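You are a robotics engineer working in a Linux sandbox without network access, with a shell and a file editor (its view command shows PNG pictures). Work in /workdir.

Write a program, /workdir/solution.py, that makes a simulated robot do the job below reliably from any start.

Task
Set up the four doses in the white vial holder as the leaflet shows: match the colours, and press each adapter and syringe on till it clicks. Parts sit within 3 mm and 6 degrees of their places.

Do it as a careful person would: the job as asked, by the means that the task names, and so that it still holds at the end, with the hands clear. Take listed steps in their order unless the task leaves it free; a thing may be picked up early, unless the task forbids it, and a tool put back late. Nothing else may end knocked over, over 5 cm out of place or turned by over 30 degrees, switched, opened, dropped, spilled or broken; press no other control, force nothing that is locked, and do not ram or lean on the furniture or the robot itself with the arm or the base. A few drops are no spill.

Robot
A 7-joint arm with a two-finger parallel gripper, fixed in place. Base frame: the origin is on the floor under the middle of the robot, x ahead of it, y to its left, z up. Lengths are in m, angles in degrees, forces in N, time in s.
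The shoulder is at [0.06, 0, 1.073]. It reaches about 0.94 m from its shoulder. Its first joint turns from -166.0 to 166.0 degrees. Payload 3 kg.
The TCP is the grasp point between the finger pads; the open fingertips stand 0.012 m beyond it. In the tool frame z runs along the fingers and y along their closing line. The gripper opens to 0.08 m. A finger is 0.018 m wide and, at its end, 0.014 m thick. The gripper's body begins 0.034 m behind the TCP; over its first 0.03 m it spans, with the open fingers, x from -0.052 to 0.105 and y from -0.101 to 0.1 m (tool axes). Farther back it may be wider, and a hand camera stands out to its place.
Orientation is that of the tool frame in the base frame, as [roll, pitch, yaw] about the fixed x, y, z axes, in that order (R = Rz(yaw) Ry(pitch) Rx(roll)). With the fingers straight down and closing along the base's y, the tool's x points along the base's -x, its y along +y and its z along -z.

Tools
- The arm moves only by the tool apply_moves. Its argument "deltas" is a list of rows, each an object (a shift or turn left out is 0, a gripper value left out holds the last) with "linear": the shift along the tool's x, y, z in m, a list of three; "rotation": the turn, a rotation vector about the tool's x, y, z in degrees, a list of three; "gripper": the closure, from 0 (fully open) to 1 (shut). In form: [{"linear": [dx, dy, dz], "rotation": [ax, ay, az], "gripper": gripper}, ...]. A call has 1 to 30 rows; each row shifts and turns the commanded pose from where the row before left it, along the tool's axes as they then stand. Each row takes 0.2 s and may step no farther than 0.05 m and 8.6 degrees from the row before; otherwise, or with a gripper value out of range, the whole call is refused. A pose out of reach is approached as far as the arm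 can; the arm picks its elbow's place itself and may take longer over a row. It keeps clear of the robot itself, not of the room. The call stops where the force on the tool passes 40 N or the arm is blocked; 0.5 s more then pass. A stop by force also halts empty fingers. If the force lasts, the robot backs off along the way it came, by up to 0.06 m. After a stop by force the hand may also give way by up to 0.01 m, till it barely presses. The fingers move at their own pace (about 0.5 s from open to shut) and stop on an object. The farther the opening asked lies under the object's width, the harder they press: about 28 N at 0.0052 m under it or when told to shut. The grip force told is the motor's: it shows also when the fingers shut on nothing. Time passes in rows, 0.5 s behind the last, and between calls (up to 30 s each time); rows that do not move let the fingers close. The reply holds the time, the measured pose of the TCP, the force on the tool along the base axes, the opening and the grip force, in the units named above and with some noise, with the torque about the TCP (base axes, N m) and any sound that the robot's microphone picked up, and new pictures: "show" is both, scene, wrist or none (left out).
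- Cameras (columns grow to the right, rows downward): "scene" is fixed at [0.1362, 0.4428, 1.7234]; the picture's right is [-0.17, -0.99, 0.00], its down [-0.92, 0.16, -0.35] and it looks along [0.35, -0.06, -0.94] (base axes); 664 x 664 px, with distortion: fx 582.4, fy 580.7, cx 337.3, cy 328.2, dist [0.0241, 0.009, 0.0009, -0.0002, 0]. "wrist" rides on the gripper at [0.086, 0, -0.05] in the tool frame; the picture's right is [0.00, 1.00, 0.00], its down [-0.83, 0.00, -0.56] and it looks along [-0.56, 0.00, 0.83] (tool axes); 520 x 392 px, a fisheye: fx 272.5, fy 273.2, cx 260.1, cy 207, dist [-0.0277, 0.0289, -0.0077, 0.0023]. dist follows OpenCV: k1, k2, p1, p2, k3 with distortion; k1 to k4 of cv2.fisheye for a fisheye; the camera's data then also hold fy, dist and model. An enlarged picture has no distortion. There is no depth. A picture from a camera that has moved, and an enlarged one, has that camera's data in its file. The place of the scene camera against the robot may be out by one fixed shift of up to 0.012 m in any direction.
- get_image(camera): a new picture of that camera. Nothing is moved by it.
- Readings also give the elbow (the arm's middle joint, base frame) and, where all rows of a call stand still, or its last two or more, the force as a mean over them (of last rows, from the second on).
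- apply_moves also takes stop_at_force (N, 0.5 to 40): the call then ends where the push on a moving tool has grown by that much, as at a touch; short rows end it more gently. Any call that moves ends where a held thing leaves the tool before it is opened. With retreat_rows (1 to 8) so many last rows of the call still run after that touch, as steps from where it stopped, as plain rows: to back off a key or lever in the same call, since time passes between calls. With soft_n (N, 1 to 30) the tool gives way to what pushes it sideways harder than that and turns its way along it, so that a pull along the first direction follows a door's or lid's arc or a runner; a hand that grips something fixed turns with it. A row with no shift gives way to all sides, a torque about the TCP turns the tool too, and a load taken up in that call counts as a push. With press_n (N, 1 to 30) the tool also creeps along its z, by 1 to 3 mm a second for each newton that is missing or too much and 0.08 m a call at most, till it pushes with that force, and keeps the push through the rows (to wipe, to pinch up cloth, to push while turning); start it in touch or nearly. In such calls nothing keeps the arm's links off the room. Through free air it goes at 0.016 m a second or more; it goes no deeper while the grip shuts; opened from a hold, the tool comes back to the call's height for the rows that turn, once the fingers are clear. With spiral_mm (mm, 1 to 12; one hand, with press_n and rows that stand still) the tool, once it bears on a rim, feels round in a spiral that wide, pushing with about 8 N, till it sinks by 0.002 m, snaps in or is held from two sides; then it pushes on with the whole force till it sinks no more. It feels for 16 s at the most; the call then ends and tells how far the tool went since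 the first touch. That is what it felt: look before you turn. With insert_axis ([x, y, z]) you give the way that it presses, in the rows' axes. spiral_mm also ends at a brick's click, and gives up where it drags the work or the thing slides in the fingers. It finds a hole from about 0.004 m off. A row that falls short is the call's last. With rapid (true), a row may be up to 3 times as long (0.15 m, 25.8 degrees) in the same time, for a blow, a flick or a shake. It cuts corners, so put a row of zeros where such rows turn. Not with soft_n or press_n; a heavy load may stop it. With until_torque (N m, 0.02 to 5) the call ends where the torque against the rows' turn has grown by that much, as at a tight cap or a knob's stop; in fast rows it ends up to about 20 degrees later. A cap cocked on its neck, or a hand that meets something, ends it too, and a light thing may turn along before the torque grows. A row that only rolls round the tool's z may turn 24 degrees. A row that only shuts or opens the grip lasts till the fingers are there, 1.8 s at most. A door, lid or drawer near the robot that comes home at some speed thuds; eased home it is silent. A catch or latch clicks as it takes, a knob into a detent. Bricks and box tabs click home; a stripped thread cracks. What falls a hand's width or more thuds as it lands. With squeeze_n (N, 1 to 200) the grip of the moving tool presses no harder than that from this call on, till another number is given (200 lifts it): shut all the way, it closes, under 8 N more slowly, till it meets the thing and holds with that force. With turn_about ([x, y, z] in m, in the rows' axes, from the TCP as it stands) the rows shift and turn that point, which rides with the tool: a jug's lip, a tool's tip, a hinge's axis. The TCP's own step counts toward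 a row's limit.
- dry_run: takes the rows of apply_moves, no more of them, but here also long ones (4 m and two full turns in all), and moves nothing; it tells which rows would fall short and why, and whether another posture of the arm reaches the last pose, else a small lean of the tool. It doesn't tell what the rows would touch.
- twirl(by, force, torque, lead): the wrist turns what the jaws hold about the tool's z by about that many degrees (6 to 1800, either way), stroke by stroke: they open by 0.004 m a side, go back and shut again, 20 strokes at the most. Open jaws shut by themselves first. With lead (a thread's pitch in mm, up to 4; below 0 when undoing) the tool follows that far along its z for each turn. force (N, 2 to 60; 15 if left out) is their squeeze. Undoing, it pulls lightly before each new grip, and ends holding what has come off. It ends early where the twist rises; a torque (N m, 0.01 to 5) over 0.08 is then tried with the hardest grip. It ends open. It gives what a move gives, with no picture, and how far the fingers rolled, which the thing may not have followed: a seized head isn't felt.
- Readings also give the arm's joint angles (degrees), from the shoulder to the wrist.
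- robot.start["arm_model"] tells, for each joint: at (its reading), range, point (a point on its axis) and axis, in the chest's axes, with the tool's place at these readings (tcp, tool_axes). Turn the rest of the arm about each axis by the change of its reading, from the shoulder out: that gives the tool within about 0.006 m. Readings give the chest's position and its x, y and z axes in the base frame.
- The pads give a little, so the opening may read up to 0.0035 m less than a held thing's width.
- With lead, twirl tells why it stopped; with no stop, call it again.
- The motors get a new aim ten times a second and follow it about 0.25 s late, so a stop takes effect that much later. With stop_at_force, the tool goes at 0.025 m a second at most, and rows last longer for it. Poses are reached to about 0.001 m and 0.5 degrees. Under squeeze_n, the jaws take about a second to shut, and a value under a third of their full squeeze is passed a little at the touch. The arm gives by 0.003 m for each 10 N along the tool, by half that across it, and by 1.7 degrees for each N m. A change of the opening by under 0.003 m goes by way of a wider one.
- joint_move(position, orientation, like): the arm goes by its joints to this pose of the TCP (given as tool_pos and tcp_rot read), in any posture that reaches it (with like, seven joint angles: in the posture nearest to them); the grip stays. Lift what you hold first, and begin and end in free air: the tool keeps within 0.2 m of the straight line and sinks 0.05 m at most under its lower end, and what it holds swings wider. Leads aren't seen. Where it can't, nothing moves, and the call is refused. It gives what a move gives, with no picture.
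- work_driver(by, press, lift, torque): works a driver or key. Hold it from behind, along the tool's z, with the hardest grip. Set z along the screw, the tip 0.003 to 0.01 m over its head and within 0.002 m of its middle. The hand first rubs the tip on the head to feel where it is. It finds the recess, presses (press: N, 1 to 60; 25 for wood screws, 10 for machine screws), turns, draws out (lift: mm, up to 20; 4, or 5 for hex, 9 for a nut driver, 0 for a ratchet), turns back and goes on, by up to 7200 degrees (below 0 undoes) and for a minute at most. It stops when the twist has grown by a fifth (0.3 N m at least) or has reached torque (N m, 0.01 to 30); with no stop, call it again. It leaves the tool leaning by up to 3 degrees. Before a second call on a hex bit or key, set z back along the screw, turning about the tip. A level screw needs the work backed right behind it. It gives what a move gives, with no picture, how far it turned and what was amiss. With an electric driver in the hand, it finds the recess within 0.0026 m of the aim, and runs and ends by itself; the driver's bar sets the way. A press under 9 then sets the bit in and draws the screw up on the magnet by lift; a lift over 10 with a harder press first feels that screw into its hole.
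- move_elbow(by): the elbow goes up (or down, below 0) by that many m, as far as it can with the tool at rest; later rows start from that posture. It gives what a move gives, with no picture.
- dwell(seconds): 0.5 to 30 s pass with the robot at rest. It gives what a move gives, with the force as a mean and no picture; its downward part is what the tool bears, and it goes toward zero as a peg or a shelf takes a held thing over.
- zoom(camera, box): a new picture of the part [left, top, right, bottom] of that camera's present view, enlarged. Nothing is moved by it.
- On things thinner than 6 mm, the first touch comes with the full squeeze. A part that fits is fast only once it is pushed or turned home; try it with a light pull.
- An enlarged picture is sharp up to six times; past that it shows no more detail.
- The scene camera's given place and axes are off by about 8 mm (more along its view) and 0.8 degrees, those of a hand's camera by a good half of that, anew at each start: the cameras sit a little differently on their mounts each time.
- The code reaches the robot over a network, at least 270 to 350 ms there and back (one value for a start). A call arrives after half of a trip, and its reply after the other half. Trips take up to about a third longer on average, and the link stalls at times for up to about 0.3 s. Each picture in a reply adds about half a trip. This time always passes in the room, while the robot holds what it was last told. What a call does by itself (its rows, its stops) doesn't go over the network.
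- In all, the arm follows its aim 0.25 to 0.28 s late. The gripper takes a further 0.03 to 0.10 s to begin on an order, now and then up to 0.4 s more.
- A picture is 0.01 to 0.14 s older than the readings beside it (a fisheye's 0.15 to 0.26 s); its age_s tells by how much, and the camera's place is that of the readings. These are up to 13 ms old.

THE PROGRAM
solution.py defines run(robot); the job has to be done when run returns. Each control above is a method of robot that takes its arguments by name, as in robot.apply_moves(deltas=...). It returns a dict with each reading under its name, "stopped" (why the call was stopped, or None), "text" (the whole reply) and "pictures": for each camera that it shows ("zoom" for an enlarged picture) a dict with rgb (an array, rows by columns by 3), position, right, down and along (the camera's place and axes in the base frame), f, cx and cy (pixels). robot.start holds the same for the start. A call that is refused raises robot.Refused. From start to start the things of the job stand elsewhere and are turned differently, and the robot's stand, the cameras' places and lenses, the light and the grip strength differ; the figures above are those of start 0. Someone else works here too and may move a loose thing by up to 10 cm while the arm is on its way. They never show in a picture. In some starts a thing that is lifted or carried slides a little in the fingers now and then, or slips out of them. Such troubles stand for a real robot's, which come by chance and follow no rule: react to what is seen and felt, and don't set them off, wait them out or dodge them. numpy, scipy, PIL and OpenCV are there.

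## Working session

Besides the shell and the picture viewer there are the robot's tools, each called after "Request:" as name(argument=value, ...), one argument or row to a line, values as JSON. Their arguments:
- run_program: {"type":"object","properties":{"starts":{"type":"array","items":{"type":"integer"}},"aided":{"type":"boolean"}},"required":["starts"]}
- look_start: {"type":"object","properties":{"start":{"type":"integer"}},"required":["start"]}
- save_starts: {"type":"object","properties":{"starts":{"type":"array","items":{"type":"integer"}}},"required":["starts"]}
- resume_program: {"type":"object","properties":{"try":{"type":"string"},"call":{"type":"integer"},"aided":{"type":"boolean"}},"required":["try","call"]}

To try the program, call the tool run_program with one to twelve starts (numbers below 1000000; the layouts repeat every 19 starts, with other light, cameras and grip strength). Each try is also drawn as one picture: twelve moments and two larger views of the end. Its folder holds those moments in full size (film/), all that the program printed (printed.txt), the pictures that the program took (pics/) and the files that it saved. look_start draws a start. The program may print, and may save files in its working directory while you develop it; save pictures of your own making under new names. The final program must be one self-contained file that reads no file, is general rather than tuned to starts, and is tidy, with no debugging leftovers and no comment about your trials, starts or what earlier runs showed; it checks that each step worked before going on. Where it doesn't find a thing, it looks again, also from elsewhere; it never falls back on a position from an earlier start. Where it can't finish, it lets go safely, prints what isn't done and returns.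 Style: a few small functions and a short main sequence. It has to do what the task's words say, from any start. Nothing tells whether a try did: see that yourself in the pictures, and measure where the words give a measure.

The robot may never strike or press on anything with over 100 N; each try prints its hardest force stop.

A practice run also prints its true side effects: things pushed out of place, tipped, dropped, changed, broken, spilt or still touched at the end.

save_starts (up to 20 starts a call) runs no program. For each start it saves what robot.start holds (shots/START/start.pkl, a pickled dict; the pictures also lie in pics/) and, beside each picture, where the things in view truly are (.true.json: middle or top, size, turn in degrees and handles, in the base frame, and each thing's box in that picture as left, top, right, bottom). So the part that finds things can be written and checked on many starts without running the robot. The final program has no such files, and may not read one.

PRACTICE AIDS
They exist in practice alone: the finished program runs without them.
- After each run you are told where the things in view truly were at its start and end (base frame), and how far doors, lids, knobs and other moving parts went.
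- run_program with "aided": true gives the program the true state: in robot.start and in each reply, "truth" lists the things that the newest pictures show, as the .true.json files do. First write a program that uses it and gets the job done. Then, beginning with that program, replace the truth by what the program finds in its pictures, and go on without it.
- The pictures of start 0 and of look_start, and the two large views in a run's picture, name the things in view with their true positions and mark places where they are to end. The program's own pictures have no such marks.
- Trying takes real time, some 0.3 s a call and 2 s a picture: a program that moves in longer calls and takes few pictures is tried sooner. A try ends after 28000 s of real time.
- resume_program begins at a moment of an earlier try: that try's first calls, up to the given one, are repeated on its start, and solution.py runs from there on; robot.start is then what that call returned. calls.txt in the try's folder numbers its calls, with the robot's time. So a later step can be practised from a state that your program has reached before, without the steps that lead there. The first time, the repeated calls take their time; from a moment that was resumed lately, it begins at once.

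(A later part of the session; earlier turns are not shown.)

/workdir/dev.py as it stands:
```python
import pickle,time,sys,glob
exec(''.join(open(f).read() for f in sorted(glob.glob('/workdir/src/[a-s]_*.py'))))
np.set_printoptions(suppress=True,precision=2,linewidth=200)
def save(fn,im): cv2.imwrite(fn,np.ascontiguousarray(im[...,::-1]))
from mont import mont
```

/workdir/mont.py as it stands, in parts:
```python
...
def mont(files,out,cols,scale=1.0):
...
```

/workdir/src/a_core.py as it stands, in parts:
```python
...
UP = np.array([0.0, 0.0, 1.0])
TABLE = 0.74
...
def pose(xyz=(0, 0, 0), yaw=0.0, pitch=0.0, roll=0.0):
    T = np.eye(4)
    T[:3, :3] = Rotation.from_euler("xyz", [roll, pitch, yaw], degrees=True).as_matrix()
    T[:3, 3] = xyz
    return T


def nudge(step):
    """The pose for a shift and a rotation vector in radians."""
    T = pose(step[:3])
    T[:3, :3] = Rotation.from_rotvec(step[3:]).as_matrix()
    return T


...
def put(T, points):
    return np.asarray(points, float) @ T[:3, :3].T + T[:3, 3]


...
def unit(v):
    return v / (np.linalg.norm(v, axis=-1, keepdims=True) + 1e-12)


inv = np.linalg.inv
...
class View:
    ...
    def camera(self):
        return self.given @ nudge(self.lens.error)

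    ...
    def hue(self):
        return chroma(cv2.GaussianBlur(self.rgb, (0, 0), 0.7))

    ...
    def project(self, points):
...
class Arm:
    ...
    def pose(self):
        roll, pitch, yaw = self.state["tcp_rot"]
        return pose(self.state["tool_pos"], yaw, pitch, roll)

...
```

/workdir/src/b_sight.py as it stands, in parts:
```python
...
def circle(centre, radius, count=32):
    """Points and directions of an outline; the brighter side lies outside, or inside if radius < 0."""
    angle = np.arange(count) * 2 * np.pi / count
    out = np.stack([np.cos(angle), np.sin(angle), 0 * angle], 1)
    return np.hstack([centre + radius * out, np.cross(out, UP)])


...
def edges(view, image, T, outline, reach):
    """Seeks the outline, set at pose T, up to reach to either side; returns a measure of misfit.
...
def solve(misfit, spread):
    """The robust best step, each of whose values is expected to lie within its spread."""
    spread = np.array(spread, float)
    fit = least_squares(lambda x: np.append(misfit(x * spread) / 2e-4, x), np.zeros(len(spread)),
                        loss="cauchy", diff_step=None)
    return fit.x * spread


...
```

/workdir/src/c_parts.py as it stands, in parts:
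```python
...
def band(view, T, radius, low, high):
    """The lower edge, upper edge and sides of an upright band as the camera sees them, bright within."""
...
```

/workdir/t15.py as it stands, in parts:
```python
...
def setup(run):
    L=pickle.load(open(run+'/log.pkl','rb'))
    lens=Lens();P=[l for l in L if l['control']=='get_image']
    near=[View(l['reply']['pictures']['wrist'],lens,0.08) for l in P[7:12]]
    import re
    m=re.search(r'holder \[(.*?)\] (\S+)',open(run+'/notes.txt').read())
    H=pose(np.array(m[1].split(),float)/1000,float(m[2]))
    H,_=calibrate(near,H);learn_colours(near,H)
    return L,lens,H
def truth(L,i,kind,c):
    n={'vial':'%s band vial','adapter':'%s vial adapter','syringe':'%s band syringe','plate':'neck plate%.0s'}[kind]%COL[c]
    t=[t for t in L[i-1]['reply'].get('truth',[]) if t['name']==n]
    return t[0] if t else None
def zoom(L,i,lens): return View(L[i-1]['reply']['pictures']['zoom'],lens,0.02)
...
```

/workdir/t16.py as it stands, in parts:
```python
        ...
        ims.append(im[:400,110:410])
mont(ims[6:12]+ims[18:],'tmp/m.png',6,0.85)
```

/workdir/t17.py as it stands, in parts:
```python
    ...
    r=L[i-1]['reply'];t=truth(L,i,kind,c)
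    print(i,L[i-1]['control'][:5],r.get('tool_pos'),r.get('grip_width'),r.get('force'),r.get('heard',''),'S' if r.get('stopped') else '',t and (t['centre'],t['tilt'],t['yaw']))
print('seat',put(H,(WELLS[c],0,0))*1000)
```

View /workdir/start0/pics/000_scene.png

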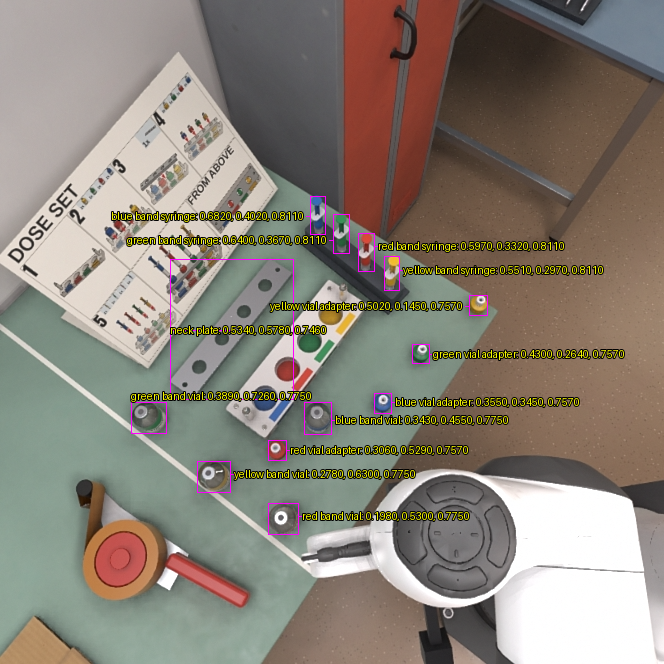

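```bash
cd /workdir; cat > t18.py <<'E'
from t15 import *
L,lens,H=setup('runs/015_start0')
ims=[]
for i in (26,29,32,35,38,41,44,47,50,53,56,59,62,65,68,71,86,89,90,93,96,97,114):
    ims.append(zoom(L,i,lens).data['rgb'][...,::-1].copy())
    cv2.putText(ims[-1],str(i),(5,30),0,1,(0,0,255),2)
for i in range(115,len(L)+1):
    r=L[i-1]['reply']; print(i,L[i-1]['control'],list(r.get('pictures',{})), r.get('grip_width'))
mont(ims,'tmp/m.png',6,0.55)
last=None
for i in range(1,len(L)+1):
    t=truth(L,i,'vial',0)
    if t and t['centre']!=last: print(i,L[i-1]['control'],t['centre']); last=t['centre']
E
python t18.py; cat runs/015_start0/printed.txt | head -30
```

```text
115 apply_moves [] 0.0281
116 apply_moves [] 0.0281
117 apply_moves [] 0.01
118 zoom ['zoom'] None
119 apply_moves [] 0.01
120 apply_moves [] 0.01
121 zoom ['zoom'] None
122 zoom ['zoom'] None
123 get_image ['wrist'] None
1 apply_moves [0.343, 0.455, 0.775]
37 apply_moves [0.329, 0.404, 0.775]
```

View /workdir/tmp/m.png

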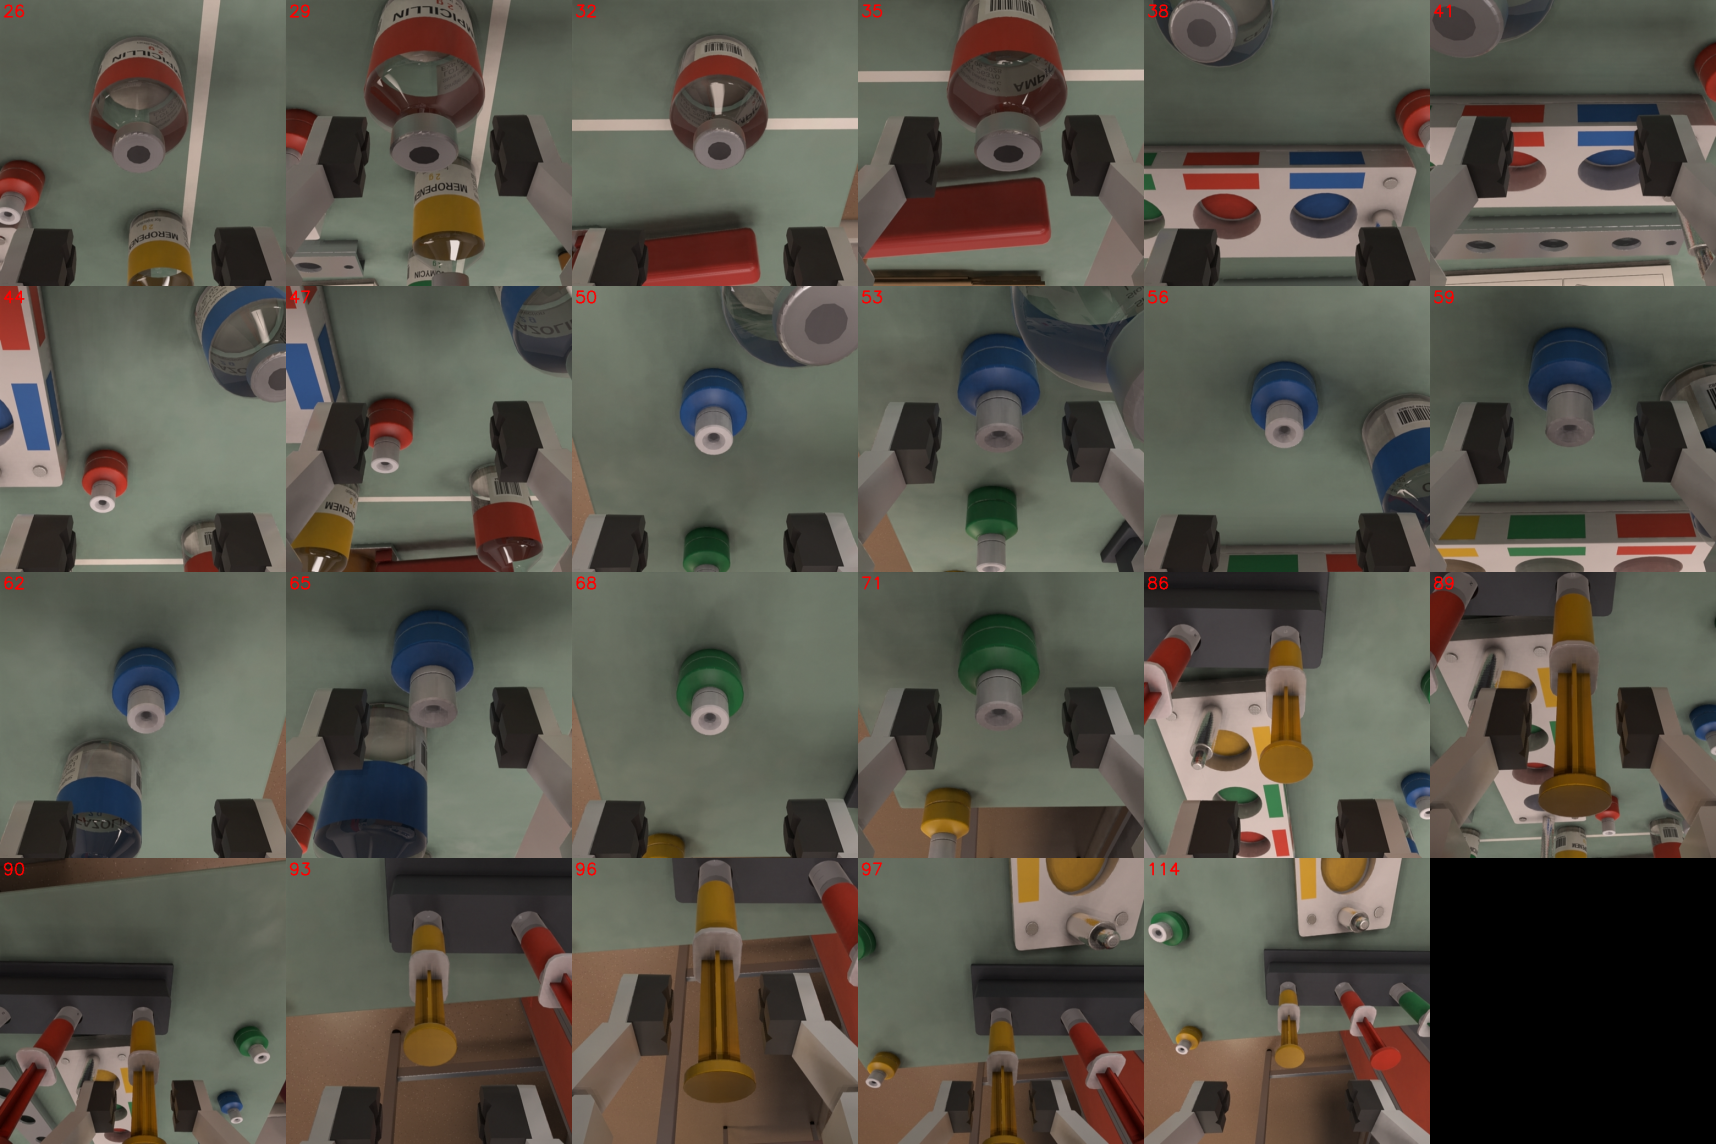

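```bash
cd /workdir; cat > t19.py <<'E'
from t15 import *
L,lens,H=setup('runs/015_start0')
ims=[]
for i in (29,71,89,118,121,122):
    ims.append(zoom(L,i,lens).data['rgb'][...,::-1].copy())
    print(ims[-1].shape, zoom(L,i,lens).data['f'])
mont(ims,'tmp/m.png',3,1.1)
for k in ('vial','adapter','syringe'): print(truth(L,25,k,1) or truth(L,2,k,1))
E
python t19.py
```

```text
(520, 520, 3) 558.5
(520, 520, 3) 558.5
(520, 520, 3) 558.5
(520, 520, 3) 558.5
(520, 520, 3) 558.5
(520, 520, 3) 356.3
{'name': 'red band vial', 'centre': [0.198, 0.53, 0.775], 'size': [0.042, 0.042, 0.069], 'yaw': -67.0, 'tilt': 0, 'foot_top_z': [0.74, 0.809]}
{'name': 'red vial adapter', 'centre': [0.306, 0.529, 0.757], 'size': [0.029, 0.029, 0.034], 'yaw': 39.0, 'tilt': 0, 'foot_top_z': [0.74, 0.774]}
{'name': 'red band syringe', 'centre': [0.597, 0.332, 0.811], 'size': [0.028, 0.018, 0.13], 'yaw': -51.0, 'tilt': 1, 'foot_top_z': [0.746, 0.876]}
```

View /workdir/tmp/m.png

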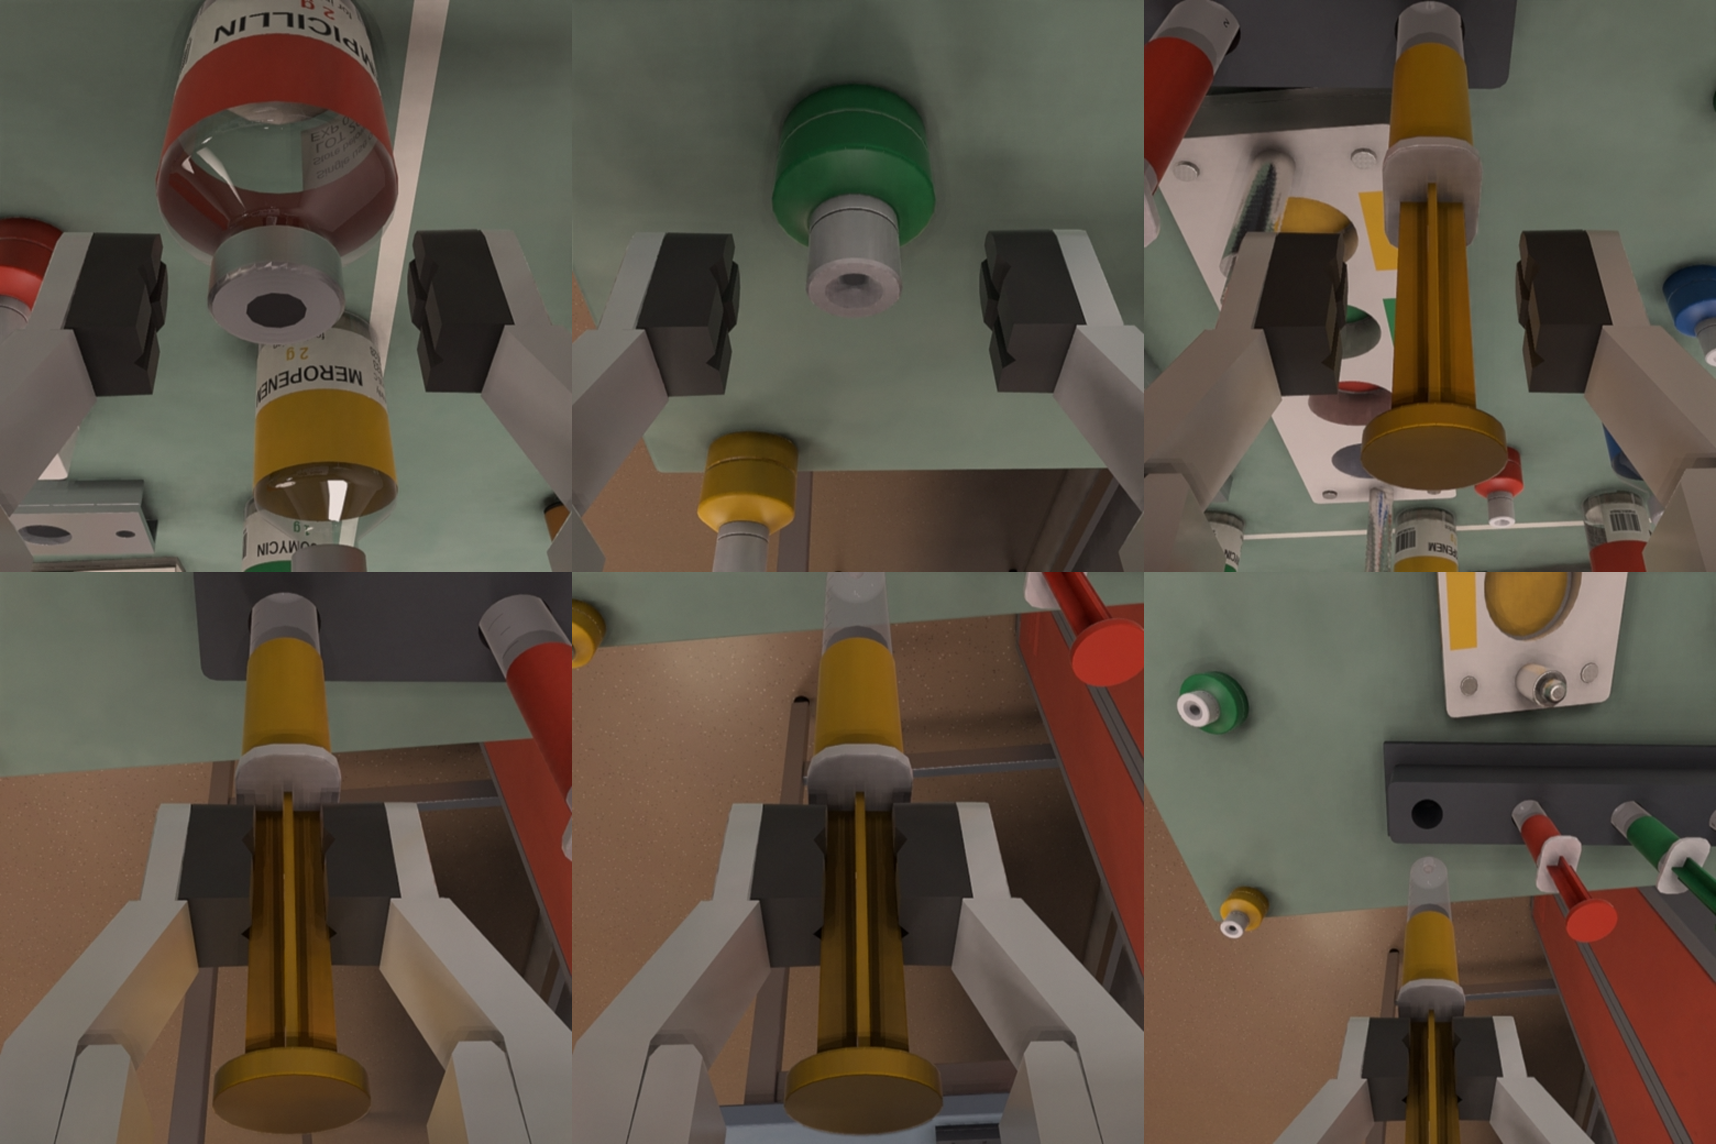

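```bash
cd /workdir; cat > t20.py <<'E'
from t15 import *
L,lens,H=setup('runs/015_start0')
def arc(view,T,r,z,a,b,n,sign):
    """parts of the limit angle a..b (front: -1..1); sign +1: bright above/inside"""
    eye=put(inv(T),view.camera[:3,3])*[1,1,0]
    ang=np.linspace(a,b,n)
    out=np.array([put(pose(yaw=t),unit(eye)) for t in ang])
    return np.hstack([r*out+z*UP,sign*np.cross(UP,out)])
def feats(kind,v,T,g,c):
    col=lens.colours[c];s=v.hue@col/(col@col)
    if kind=='vial':
        return [(s,arc(v,T,g[0],g[1],-65,65,25,1)),(s,arc(v,T,g[0],g[2],-45,45,15,-1)),(s,band(v,T,g[3],0.029,0.047)[2]),(v.pale,circle([0,0,g[5]],g[4]))]
    if kind=='adapter':
        return [(s,arc(v,T,g[0],g[1],-65,65,25,1)),(s,band(v,T,g[2],0.001,0.0165)[2]),(s,arc(v,T,g[3],g[4],-70,70,17,-1)),(v.pale,arc(v,T,g[5],g[6],110,250,15,1))]
    return [(s,arc(v,T,g[0],g[1],-60,60,15,1)),(s,band(v,T,g[2],0.056,0.08)[2]),(s,np.vstack([arc(v,T,g[3],g[4],-85,-45,6,1),arc(v,T,g[3],g[4],45,85,6,1)])),(s,arc(v,T,g[3],g[5],95,265,21,1))]
sets={'vial':([(1,[26,29,32,35])],[0.021,0.029,0.047,0.021,0.0043,0.069],0),
'adapter':([(0,[50,53,56,59,62,65]),(2,[68,71,74,77,80,83])],[0.0144,0.0006,0.0144,0.0075,0.021,0.0075,0.034],0),
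'syringe':([(3,[86,89,90,93,96,97]),(0,[100,103,104,107,110,111])],[0.007,0.054,0.007,0.009,0.128,0.13],0.006)}
ims=[]
for kind,(items,g,z0) in sets.items():
    g=np.array(g);n=len(g)
    Ts=[pose((*truth(L,calls[0],kind,c)['centre'][:2],TABLE+z0)) for c,calls in items]
    V=[(k,c,i,zoom(L,i,lens)) for k,(c,calls) in enumerate(items) for i in calls]
    for reach in(0.004,0.003,0.0015,0.001,0.001):
        E=[]
        for k,c,i,v in V:
            for j,(im,o) in enumerate(feats(kind,v,Ts[k],g,c)):
                o=o.copy();E.append((k,c,i,v,j,o,edges(v,im,Ts[k],o,reach)))
        def res(x,split=False):
            gg=g+x[:n];TT=[T@nudge(x[n+6*k:n+6*k+6]) for k,T in enumerate(Ts)];R=[];F={}
            for k,c,i,v,j,o,m in E:
                if i not in F: F[i]=feats(kind,v,TT[k],gg,c)
                o[:]=F[i][j][1];R.append(m(TT[k]))
            return R if split else np.concatenate(R)
        for _,_,_,v in V: v.hue
        tilt=0.03 if kind=='syringe' else 1e-9
        x=solve(res,[0.002]*n+[0.003,0.003,1e-9,tilt,tilt,1e-9]*len(Ts));R=res(x,True);g=g+x[:n];Ts=[T@nudge(x[n+6*k:n+6*k+6]) for k,T in enumerate(Ts)]
    print(kind,g*1000)
    for k,T in enumerate(Ts): print('  pose',put(T,(0,0,{'vial':0.0345,'adapter':0.017,'syringe':0.065}[kind]))*1000,np.degrees(T[:2,2]),truth(L,items[k][1][0],kind,items[k][0])['centre'])
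    for k,c,i,v in V:
        print('  ',i,[(len(r),round(float(np.median(r))*1000,2),round(float(np.std(r))*1000,2)) if len(r) else 0 for e,r in zip(E,R) if e[2]==i])
        if i in (26,29,68,71,86,89,96,103,110):
            im=v.data['rgb'][...,::-1].copy()
            for _,o in feats(kind,v,Ts[k],g,c):
                for p in v.project(put(Ts[k],o[:,:3])): cv2.circle(im,(int(p[0]*16),int(p[1]*16)),20,(255,0,255),-1,cv2.LINE_AA,4)
            ims.append(im[:,110:410])
mont(ims,'tmp/m.png',5,1.1)
E
time python t20.py
```

```text
vial [21.09 27.5  46.74 21.24  4.35 69.14]
  pose [197.5  530.36 774.5 ] [-0.  0.] [0.198, 0.53, 0.775]
   26 [(25, 0.03, 0.09), (15, -0.05, 0.1), (16, 0.16, 0.18), (32, 0.0, 0.11)]
   29 [(25, -0.08, 0.08), (15, 0.06, 0.06), (16, -0.08, 0.26), (32, 0.0, 0.11)]
   32 [(25, -0.15, 0.11), (15, 0.05, 0.07), (16, 0.02, 0.2), (32, 0.0, 0.12)]
   35 [(25, 0.12, 0.09), (15, -0.08, 0.11), (16, -0.05, 0.32), (32, 0.02, 0.14)]
adapter [14.29  0.48 14.22  7.53 20.99  7.31 33.87]
  pose [354.76 345.4  757.  ] [-0.  0.] [0.355, 0.345, 0.757]
  pose [429.8  264.07 757.  ] [0. 0.] [0.43, 0.264, 0.757]
   50 [(25, -0.08, 0.08), (14, -0.08, 0.39), (17, 0.03, 0.07), (15, -0.0, 0.09)]
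   53 [(23, -0.1, 0.32), (16, 0.09, 0.43), (17, 0.14, 0.02), (13, 0.12, 0.08)]
   56 [(25, 0.2, 0.02), (15, 0.05, 0.41), (17, -0.21, 0.03), (15, -0.24, 0.07)]
   59 [(25, -0.02, 0.08), (16, 0.13, 0.43), (17, 0.05, 0.08), (1, 0.25, 0.0)]
   62 [(25, -0.23, 0.06), (14, -0.14, 0.41), (17, 0.23, 0.05), (15, 0.21, 0.1)]
   65 [(25, 0.15, 0.12), (16, -0.14, 0.47), (17, -0.14, 0.17), (7, -0.1, 0.07)]
   68 [(25, -0.12, 0.06), (14, -0.07, 0.36), (17, 0.02, 0.04), (15, 0.04, 0.07)]
   71 [(25, 0.11, 0.04), (16, 0.1, 0.31), (17, -0.13, 0.1), (9, -0.11, 0.07)]
   74 [(25, 0.02, 0.05), (15, -0.05, 0.44), (17, -0.07, 0.04), (15, -0.04, 0.05)]
   77 [(25, 0.06, 0.09), (15, -0.14, 0.36), (17, -0.05, 0.09), 0]
   80 [(25, -0.06, 0.09), (14, -0.12, 0.37), (17, 0.01, 0.09), (15, 0.01, 0.08)]
   83 [(25, -0.03, 0.08), (14, -0.1, 0.32), (17, 0.03, 0.1), (12, 0.07, 0.19)]
syringe [  7.89  51.07   8.03   8.9  127.34 129.49]
  pose [551.16 297.21 811.  ] [ 0.16 -0.04] [0.551, 0.297, 0.811]
  pose [682.32 402.21 811.  ] [0.19 0.02] [0.682, 0.402, 0.811]
   86 [(15, -0.03, 0.15), (10, 0.22, 0.35), (12, -0.46, 0.57), (21, 0.07, 0.14)]
   89 [(15, 0.06, 0.05), (15, 0.05, 0.16), (11, -0.03, 0.12), (20, -0.15, 0.19)]
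   90 [(15, -0.09, 0.03), (15, -0.19, 0.22), (5, -0.06, 0.05), 0]
   93 [(15, -0.08, 0.05), (9, 0.04, 0.18), (12, -0.12, 0.1), (21, 0.19, 0.04)]
   96 [(15, 0.1, 0.03), (14, 0.01, 0.06), (12, 0.07, 0.22), (21, -0.1, 0.04)]
   97 [(15, -0.02, 0.04), (14, -0.14, 0.14), (5, 0.17, 0.1), 0]
   100 [(15, 0.07, 0.06), (2, 0.37, 0.06), (12, -0.17, 0.15), (21, 0.02, 0.13)]
   103 [0, (3, 0.38, 0.43), (12, -0.47, 0.28), (21, 0.06, 0.17)]
   104 [(15, -0.21, 0.22), (8, -0.08, 0.35), (12, -0.5, 0.25), (21, -0.12, 0.17)]
   107 [(15, 0.1, 0.06), (4, 0.44, 0.11), (12, 0.12, 0.12), (21, -0.04, 0.1)]
   110 [0, (9, 0.11, 0.13), (12, 0.04, 0.07), (21, 0.17, 0.04)]
   111 [(15, -0.1, 0.06), (10, 0.09, 0.22), (12, 0.01, 0.05), (21, 0.14, 0.04)]
real	4m5.990s
user	3m59.676s
sys	0m9.798s
```

View /workdir/tmp/m.png

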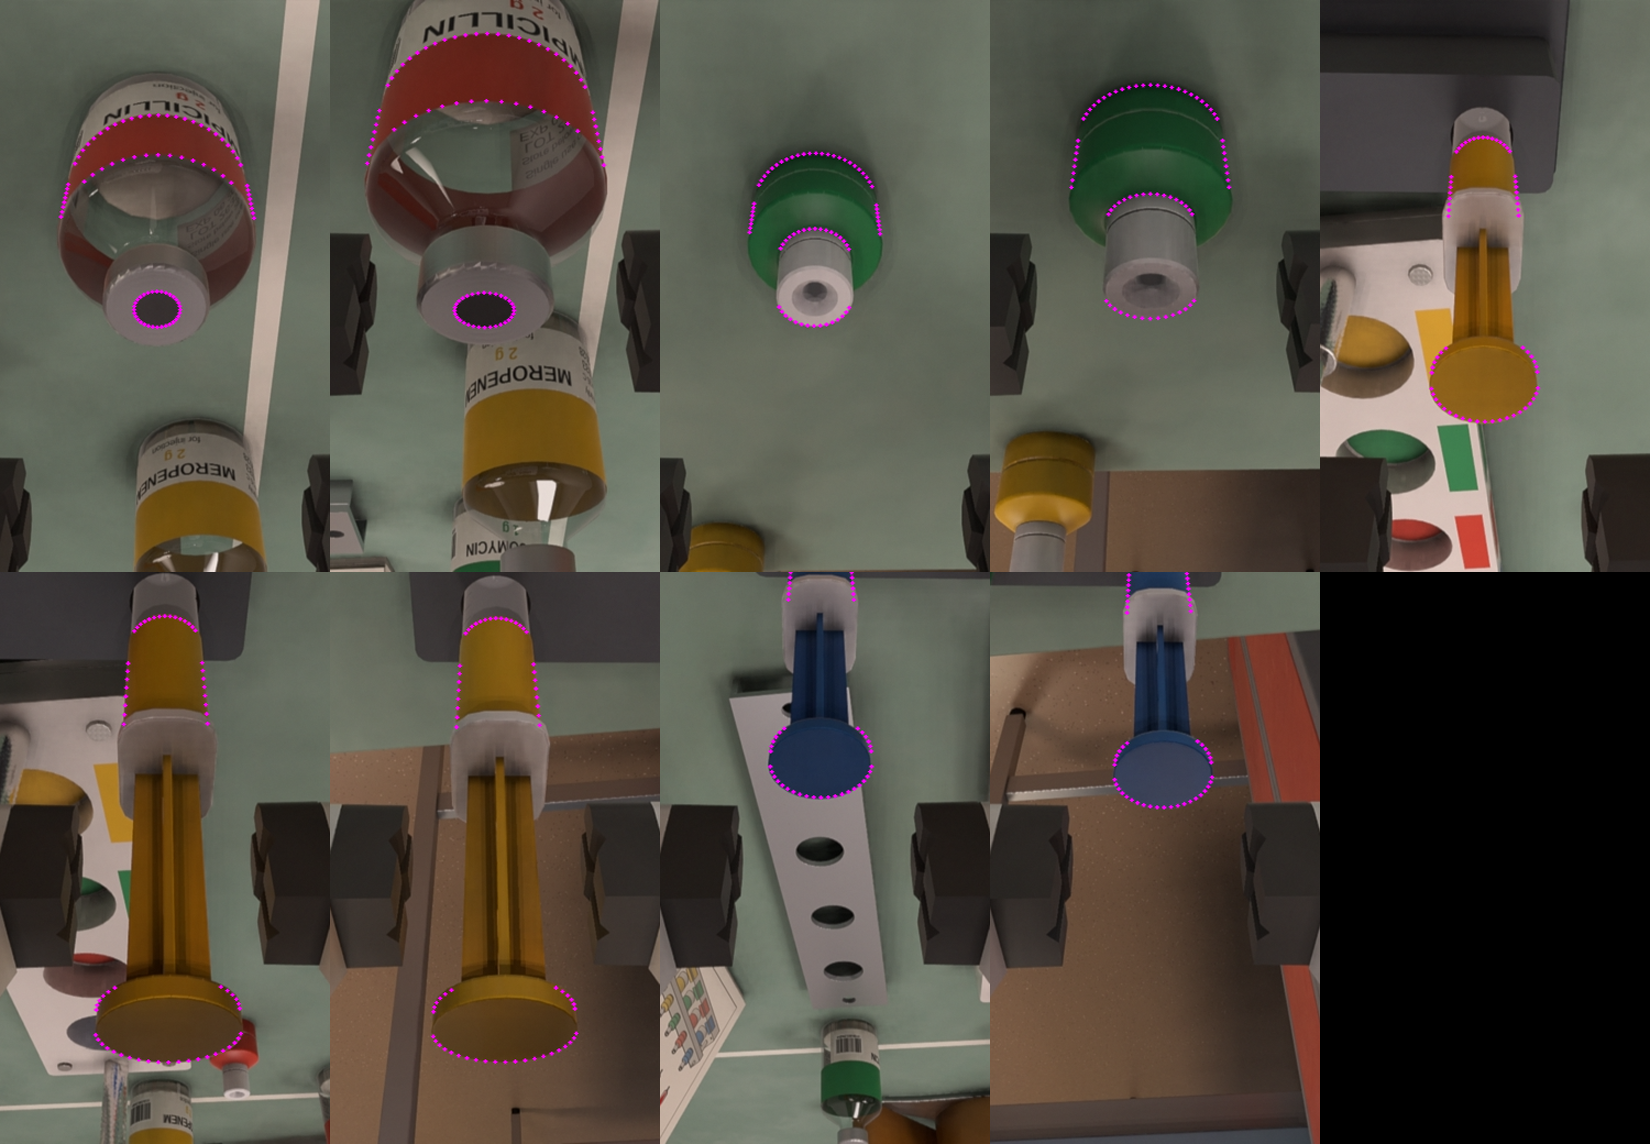

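```bash
cd /workdir; grep -n -i -A12 "plate 0" runs/012_start15/notes.txt | sed -n 14,40p; cat > t21.py <<'E'
from t15 import *
L=pickle.load(open('runs/012_start15/log.pkl','rb'))
ims=[]
for i in range(75,104):
    p=L[i-1]['reply'].get('pictures',{})
    if 'zoom' in p:
        ims.append(p['zoom']['rgb'][...,::-1].copy());cv2.putText(ims[-1],str(i),(5,30),0,1,(0,0,255),2)
mont(ims,'tmp/m.png',3,1)
E
python t21.py
```

```text
--
30:[78] plate 0.6346 [426.5 424.3 740. ] -40.8822
31-[78]   across -0.0120
32-[78]   along 0.0130 94 -1.0000
33-[83]   plate grip 0.0424 [-0.4  1.2  0.3]
34-[87]   over 0.0424 [-0.5 -0.9 -0.7]
35-[88]   touch [0.2 0.3 0.6] []
36-[95]   plate grip 0.0509 [-1.  -0.1  0.4]
37-[99]   over 0.0509 [-1.6 -0.1 -0.1]
38-[100]   touch [-0.5 -0.4 -0.5] []
39-[102] pick ('adapter', 0) -90 -1.0000 0.0161
40-[104]   hover 0.5882 [-2.8 -3.2  0. ]
41-[108]   grip 0.0140 0.0094 [ 3.6 -3.8  0. ] [-1.  -5.6 34.8]
42-[112]   over -60 0.0142 0.0140 [-1.  -0.7 -0.8]
```

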